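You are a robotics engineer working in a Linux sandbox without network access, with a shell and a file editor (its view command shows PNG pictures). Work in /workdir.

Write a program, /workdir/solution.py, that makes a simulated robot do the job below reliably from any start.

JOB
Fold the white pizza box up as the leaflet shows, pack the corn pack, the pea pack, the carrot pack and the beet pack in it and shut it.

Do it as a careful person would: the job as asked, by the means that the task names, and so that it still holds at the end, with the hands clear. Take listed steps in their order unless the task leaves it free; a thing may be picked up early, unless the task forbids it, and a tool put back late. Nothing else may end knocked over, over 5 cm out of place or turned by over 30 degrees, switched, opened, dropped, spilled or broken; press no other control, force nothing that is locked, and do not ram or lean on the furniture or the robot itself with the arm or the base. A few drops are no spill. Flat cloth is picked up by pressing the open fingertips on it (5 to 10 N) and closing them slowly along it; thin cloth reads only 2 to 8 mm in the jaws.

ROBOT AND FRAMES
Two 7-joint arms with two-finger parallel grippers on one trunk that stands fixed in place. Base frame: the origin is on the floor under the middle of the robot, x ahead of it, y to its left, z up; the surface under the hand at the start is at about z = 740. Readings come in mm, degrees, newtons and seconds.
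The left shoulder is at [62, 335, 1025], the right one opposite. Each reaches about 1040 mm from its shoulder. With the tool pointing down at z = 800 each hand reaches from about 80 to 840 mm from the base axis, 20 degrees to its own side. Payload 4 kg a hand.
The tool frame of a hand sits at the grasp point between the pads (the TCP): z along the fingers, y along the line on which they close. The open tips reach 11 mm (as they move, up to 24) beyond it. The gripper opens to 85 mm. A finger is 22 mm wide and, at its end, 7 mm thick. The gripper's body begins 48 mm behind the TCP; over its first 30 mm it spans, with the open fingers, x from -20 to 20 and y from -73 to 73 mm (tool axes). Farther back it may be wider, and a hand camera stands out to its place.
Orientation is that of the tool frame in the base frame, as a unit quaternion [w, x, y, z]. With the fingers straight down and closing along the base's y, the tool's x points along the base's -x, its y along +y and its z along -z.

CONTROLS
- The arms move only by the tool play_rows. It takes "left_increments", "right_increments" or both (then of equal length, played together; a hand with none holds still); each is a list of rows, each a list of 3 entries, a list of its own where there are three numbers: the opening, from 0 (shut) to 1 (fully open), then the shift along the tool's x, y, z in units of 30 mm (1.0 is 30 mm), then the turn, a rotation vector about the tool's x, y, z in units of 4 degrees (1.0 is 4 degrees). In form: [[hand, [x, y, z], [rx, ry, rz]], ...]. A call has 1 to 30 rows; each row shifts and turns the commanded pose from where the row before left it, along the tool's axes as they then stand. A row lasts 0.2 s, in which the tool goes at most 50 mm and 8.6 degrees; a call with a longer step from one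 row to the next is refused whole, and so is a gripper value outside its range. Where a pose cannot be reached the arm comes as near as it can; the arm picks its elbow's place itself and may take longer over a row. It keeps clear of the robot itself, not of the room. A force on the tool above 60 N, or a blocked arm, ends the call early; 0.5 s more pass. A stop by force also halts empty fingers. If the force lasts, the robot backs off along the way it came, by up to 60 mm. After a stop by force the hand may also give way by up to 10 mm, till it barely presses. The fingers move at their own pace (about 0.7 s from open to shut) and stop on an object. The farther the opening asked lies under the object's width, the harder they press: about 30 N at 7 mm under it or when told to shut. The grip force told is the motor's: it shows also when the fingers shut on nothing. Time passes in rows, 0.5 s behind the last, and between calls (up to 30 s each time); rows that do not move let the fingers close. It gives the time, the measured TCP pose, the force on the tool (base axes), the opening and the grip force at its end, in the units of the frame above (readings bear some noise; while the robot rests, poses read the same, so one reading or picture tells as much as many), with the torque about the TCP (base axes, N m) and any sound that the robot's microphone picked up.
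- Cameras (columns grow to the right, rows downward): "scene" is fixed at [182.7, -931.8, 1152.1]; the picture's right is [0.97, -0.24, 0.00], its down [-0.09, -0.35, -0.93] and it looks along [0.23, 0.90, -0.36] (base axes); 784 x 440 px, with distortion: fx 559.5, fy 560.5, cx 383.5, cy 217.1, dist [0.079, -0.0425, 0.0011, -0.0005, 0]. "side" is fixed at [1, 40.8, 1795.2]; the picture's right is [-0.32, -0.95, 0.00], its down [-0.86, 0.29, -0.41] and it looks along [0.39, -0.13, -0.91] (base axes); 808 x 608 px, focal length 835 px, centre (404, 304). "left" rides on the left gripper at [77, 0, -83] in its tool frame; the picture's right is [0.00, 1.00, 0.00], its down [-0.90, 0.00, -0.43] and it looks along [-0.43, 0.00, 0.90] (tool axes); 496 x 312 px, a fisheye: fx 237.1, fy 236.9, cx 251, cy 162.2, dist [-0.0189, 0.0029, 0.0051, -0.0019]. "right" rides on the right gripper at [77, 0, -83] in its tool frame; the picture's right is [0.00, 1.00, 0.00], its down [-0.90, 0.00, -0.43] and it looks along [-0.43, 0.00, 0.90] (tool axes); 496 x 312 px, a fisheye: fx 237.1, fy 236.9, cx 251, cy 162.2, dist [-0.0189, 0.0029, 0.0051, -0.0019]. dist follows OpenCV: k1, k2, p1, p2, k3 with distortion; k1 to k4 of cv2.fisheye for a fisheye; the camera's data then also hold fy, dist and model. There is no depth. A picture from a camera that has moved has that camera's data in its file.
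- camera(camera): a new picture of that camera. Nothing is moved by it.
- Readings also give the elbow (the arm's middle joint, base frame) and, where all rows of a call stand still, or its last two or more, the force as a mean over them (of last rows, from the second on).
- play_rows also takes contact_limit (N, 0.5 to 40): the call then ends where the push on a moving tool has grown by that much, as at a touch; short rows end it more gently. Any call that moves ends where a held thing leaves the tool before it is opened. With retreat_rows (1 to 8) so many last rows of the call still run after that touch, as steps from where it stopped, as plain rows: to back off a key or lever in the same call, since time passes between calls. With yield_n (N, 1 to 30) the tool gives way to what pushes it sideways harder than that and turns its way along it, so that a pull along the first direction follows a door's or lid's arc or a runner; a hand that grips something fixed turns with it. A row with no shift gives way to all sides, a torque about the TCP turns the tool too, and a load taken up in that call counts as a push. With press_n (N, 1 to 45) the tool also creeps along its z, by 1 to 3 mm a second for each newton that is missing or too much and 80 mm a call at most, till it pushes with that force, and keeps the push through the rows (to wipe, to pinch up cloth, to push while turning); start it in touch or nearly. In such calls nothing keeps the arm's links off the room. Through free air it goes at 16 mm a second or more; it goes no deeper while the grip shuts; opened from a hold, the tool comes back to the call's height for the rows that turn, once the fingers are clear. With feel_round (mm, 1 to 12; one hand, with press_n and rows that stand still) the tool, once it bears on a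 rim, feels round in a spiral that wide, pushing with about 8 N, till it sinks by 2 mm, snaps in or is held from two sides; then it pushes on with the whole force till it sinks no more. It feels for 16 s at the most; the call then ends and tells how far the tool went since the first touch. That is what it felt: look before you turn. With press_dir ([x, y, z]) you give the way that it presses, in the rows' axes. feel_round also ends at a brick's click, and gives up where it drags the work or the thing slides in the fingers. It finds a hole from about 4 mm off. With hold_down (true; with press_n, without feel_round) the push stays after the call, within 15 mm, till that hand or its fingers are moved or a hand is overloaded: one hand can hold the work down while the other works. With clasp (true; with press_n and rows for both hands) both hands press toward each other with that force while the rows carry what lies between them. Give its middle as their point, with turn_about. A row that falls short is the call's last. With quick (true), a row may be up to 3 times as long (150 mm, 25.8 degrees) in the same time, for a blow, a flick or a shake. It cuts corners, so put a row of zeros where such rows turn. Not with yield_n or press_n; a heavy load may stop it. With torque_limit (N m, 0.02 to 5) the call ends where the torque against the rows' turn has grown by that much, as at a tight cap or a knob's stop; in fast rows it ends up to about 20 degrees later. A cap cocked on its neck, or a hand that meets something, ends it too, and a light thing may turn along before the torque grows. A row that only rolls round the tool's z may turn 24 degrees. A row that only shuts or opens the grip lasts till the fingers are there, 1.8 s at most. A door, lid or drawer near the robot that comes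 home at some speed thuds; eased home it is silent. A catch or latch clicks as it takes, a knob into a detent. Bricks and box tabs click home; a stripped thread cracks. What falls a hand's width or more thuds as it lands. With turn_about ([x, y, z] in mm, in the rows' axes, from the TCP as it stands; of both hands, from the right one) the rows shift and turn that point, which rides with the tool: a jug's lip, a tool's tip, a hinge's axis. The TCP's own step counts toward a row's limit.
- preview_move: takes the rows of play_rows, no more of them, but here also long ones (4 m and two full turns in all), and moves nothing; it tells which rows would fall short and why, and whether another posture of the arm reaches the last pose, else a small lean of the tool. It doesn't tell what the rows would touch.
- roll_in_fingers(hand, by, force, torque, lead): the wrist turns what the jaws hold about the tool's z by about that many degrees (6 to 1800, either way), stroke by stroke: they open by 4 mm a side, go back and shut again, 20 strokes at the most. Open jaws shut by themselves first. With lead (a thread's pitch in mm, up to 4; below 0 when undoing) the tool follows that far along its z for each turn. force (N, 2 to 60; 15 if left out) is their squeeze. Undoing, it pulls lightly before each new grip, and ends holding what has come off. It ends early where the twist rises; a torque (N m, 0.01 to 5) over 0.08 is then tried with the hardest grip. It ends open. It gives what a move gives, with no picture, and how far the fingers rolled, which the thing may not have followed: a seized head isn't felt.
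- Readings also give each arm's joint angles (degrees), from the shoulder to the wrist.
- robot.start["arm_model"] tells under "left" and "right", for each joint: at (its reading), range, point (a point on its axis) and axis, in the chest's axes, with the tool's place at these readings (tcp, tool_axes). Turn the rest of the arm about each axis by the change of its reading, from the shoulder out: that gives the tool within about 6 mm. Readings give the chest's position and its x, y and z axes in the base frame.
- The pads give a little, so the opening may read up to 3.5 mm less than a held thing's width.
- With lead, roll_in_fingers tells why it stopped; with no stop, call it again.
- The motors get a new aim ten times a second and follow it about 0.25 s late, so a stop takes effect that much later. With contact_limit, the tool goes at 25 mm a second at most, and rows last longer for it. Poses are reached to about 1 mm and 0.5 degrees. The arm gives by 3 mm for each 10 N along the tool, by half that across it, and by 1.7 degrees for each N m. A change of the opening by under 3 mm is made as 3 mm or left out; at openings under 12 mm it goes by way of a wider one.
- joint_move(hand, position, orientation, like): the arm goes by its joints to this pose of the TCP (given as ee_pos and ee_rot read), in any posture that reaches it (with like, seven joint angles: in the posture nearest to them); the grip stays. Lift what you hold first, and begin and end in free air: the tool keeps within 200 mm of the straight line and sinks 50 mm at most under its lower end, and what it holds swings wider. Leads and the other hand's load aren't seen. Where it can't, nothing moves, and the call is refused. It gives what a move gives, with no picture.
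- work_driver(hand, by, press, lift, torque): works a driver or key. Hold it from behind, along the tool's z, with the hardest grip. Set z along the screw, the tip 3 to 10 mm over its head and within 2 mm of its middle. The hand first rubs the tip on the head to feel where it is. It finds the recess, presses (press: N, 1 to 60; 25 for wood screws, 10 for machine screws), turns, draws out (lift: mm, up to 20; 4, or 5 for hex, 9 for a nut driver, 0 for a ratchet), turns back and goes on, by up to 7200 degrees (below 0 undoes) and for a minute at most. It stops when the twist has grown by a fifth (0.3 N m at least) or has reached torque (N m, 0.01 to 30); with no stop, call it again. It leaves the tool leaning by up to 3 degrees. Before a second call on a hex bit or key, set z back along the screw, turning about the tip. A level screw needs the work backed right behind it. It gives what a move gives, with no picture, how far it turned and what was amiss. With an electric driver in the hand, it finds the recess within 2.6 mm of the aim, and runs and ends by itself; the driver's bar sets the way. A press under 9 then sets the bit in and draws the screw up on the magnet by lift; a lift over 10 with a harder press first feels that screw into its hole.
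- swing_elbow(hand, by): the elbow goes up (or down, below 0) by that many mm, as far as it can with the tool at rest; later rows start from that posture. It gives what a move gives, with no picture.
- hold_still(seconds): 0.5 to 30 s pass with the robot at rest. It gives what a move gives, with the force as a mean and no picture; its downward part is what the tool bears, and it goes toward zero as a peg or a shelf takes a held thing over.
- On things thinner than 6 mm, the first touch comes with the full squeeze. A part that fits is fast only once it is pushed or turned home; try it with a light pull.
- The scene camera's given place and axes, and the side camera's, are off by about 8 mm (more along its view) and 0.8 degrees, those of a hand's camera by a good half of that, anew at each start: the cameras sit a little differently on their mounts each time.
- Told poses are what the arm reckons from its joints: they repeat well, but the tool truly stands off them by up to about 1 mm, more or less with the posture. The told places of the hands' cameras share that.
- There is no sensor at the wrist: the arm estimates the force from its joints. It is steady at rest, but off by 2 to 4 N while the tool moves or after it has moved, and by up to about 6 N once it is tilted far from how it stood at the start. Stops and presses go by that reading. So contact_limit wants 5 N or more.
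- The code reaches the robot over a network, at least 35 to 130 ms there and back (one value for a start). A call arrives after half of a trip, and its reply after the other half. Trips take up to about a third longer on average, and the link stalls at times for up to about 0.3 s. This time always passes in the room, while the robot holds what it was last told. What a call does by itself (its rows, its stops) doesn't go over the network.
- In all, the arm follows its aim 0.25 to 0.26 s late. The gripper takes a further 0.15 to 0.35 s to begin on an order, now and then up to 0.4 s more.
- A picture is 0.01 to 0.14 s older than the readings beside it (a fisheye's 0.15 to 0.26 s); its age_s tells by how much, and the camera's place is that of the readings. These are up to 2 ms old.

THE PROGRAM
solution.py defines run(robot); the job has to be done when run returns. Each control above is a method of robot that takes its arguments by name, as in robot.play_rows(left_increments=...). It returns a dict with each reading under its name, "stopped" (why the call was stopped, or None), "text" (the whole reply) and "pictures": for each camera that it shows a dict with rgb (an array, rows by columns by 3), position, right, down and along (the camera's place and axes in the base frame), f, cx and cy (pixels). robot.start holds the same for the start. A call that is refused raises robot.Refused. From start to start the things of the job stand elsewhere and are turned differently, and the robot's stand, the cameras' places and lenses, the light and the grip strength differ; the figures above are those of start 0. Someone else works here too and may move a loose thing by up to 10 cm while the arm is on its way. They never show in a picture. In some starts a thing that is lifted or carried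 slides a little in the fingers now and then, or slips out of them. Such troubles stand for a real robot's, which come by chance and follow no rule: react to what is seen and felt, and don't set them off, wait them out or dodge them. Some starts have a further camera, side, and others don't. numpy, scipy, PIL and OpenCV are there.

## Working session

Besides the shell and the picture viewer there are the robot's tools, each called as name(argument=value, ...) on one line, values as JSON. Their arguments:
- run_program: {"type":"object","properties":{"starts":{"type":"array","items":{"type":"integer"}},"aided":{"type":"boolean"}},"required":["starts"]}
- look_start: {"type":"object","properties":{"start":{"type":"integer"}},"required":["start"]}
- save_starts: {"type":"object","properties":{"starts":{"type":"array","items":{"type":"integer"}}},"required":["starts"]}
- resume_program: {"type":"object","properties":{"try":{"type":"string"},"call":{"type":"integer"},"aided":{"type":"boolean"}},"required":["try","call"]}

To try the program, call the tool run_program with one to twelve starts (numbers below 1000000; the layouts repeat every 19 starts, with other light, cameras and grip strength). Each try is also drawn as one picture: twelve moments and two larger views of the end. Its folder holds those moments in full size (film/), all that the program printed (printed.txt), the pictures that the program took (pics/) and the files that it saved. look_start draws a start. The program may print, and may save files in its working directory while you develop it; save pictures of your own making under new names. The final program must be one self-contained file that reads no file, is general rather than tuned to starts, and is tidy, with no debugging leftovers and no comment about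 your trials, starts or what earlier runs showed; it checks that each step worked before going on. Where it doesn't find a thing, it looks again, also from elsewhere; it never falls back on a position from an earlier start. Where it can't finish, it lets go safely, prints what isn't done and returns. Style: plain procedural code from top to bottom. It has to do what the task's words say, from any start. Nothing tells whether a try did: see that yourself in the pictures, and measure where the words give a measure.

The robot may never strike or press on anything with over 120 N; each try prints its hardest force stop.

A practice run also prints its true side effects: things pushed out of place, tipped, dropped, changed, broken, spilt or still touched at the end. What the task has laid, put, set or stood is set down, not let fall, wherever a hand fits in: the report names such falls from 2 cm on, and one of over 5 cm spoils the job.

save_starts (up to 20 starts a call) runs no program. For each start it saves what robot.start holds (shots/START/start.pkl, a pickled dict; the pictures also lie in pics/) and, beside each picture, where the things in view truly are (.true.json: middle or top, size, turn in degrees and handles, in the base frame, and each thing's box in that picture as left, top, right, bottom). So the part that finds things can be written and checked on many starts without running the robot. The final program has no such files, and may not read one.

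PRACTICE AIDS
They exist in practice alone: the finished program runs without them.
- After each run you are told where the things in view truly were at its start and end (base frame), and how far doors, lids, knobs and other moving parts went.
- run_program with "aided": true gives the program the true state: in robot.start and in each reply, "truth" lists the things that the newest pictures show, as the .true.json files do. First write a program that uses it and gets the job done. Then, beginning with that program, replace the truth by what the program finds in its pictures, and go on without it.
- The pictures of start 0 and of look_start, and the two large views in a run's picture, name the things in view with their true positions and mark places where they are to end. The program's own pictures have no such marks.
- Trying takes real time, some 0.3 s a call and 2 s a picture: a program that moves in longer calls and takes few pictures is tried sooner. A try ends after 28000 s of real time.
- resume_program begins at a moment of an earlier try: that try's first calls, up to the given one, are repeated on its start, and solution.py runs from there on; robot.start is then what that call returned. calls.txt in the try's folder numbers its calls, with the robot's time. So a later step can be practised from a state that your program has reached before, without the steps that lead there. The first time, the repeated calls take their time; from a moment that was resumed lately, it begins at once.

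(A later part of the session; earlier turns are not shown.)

View /workdir/setback264.png

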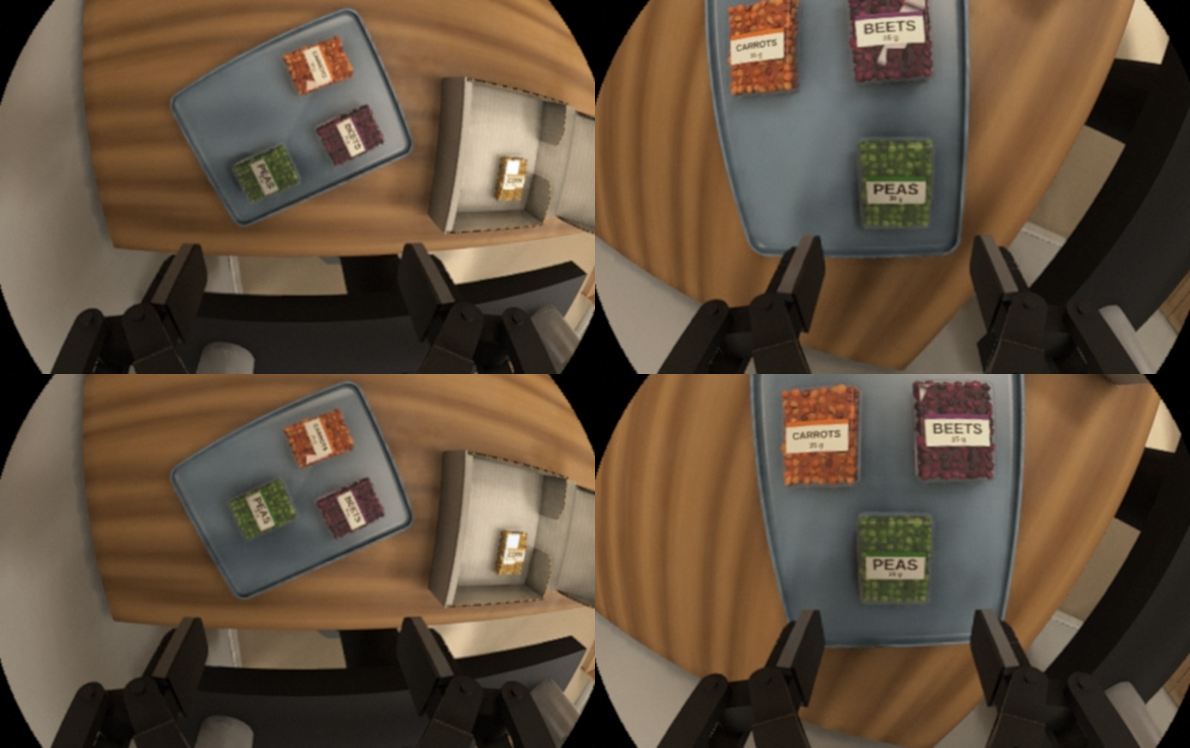

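View /workdir/ends078.png

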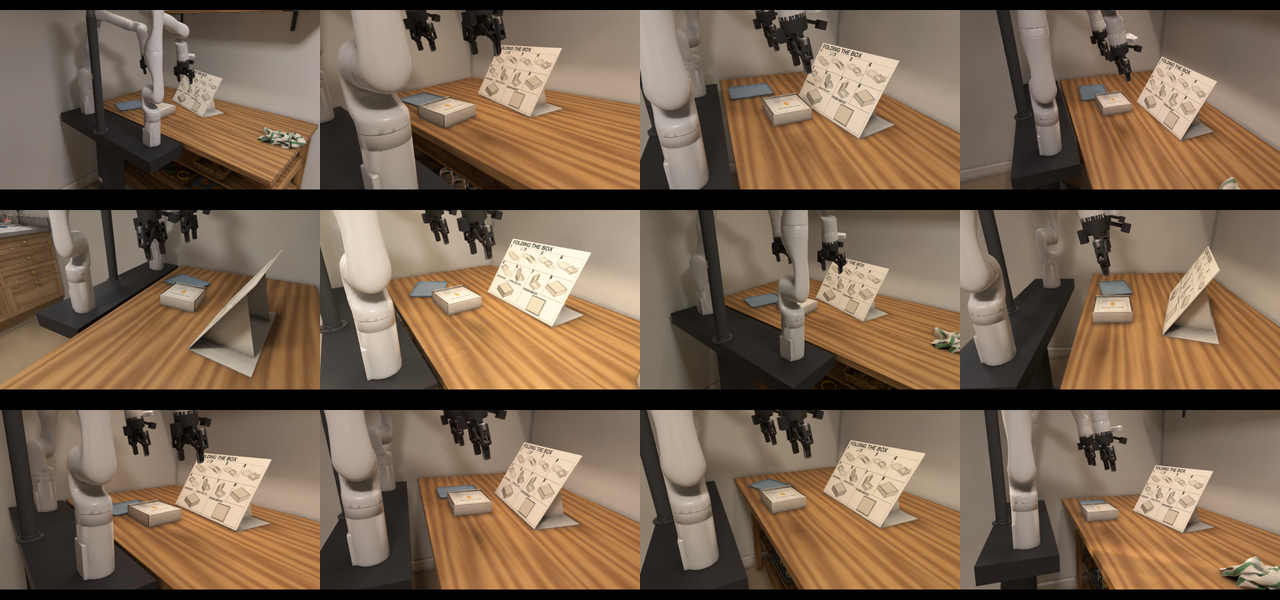

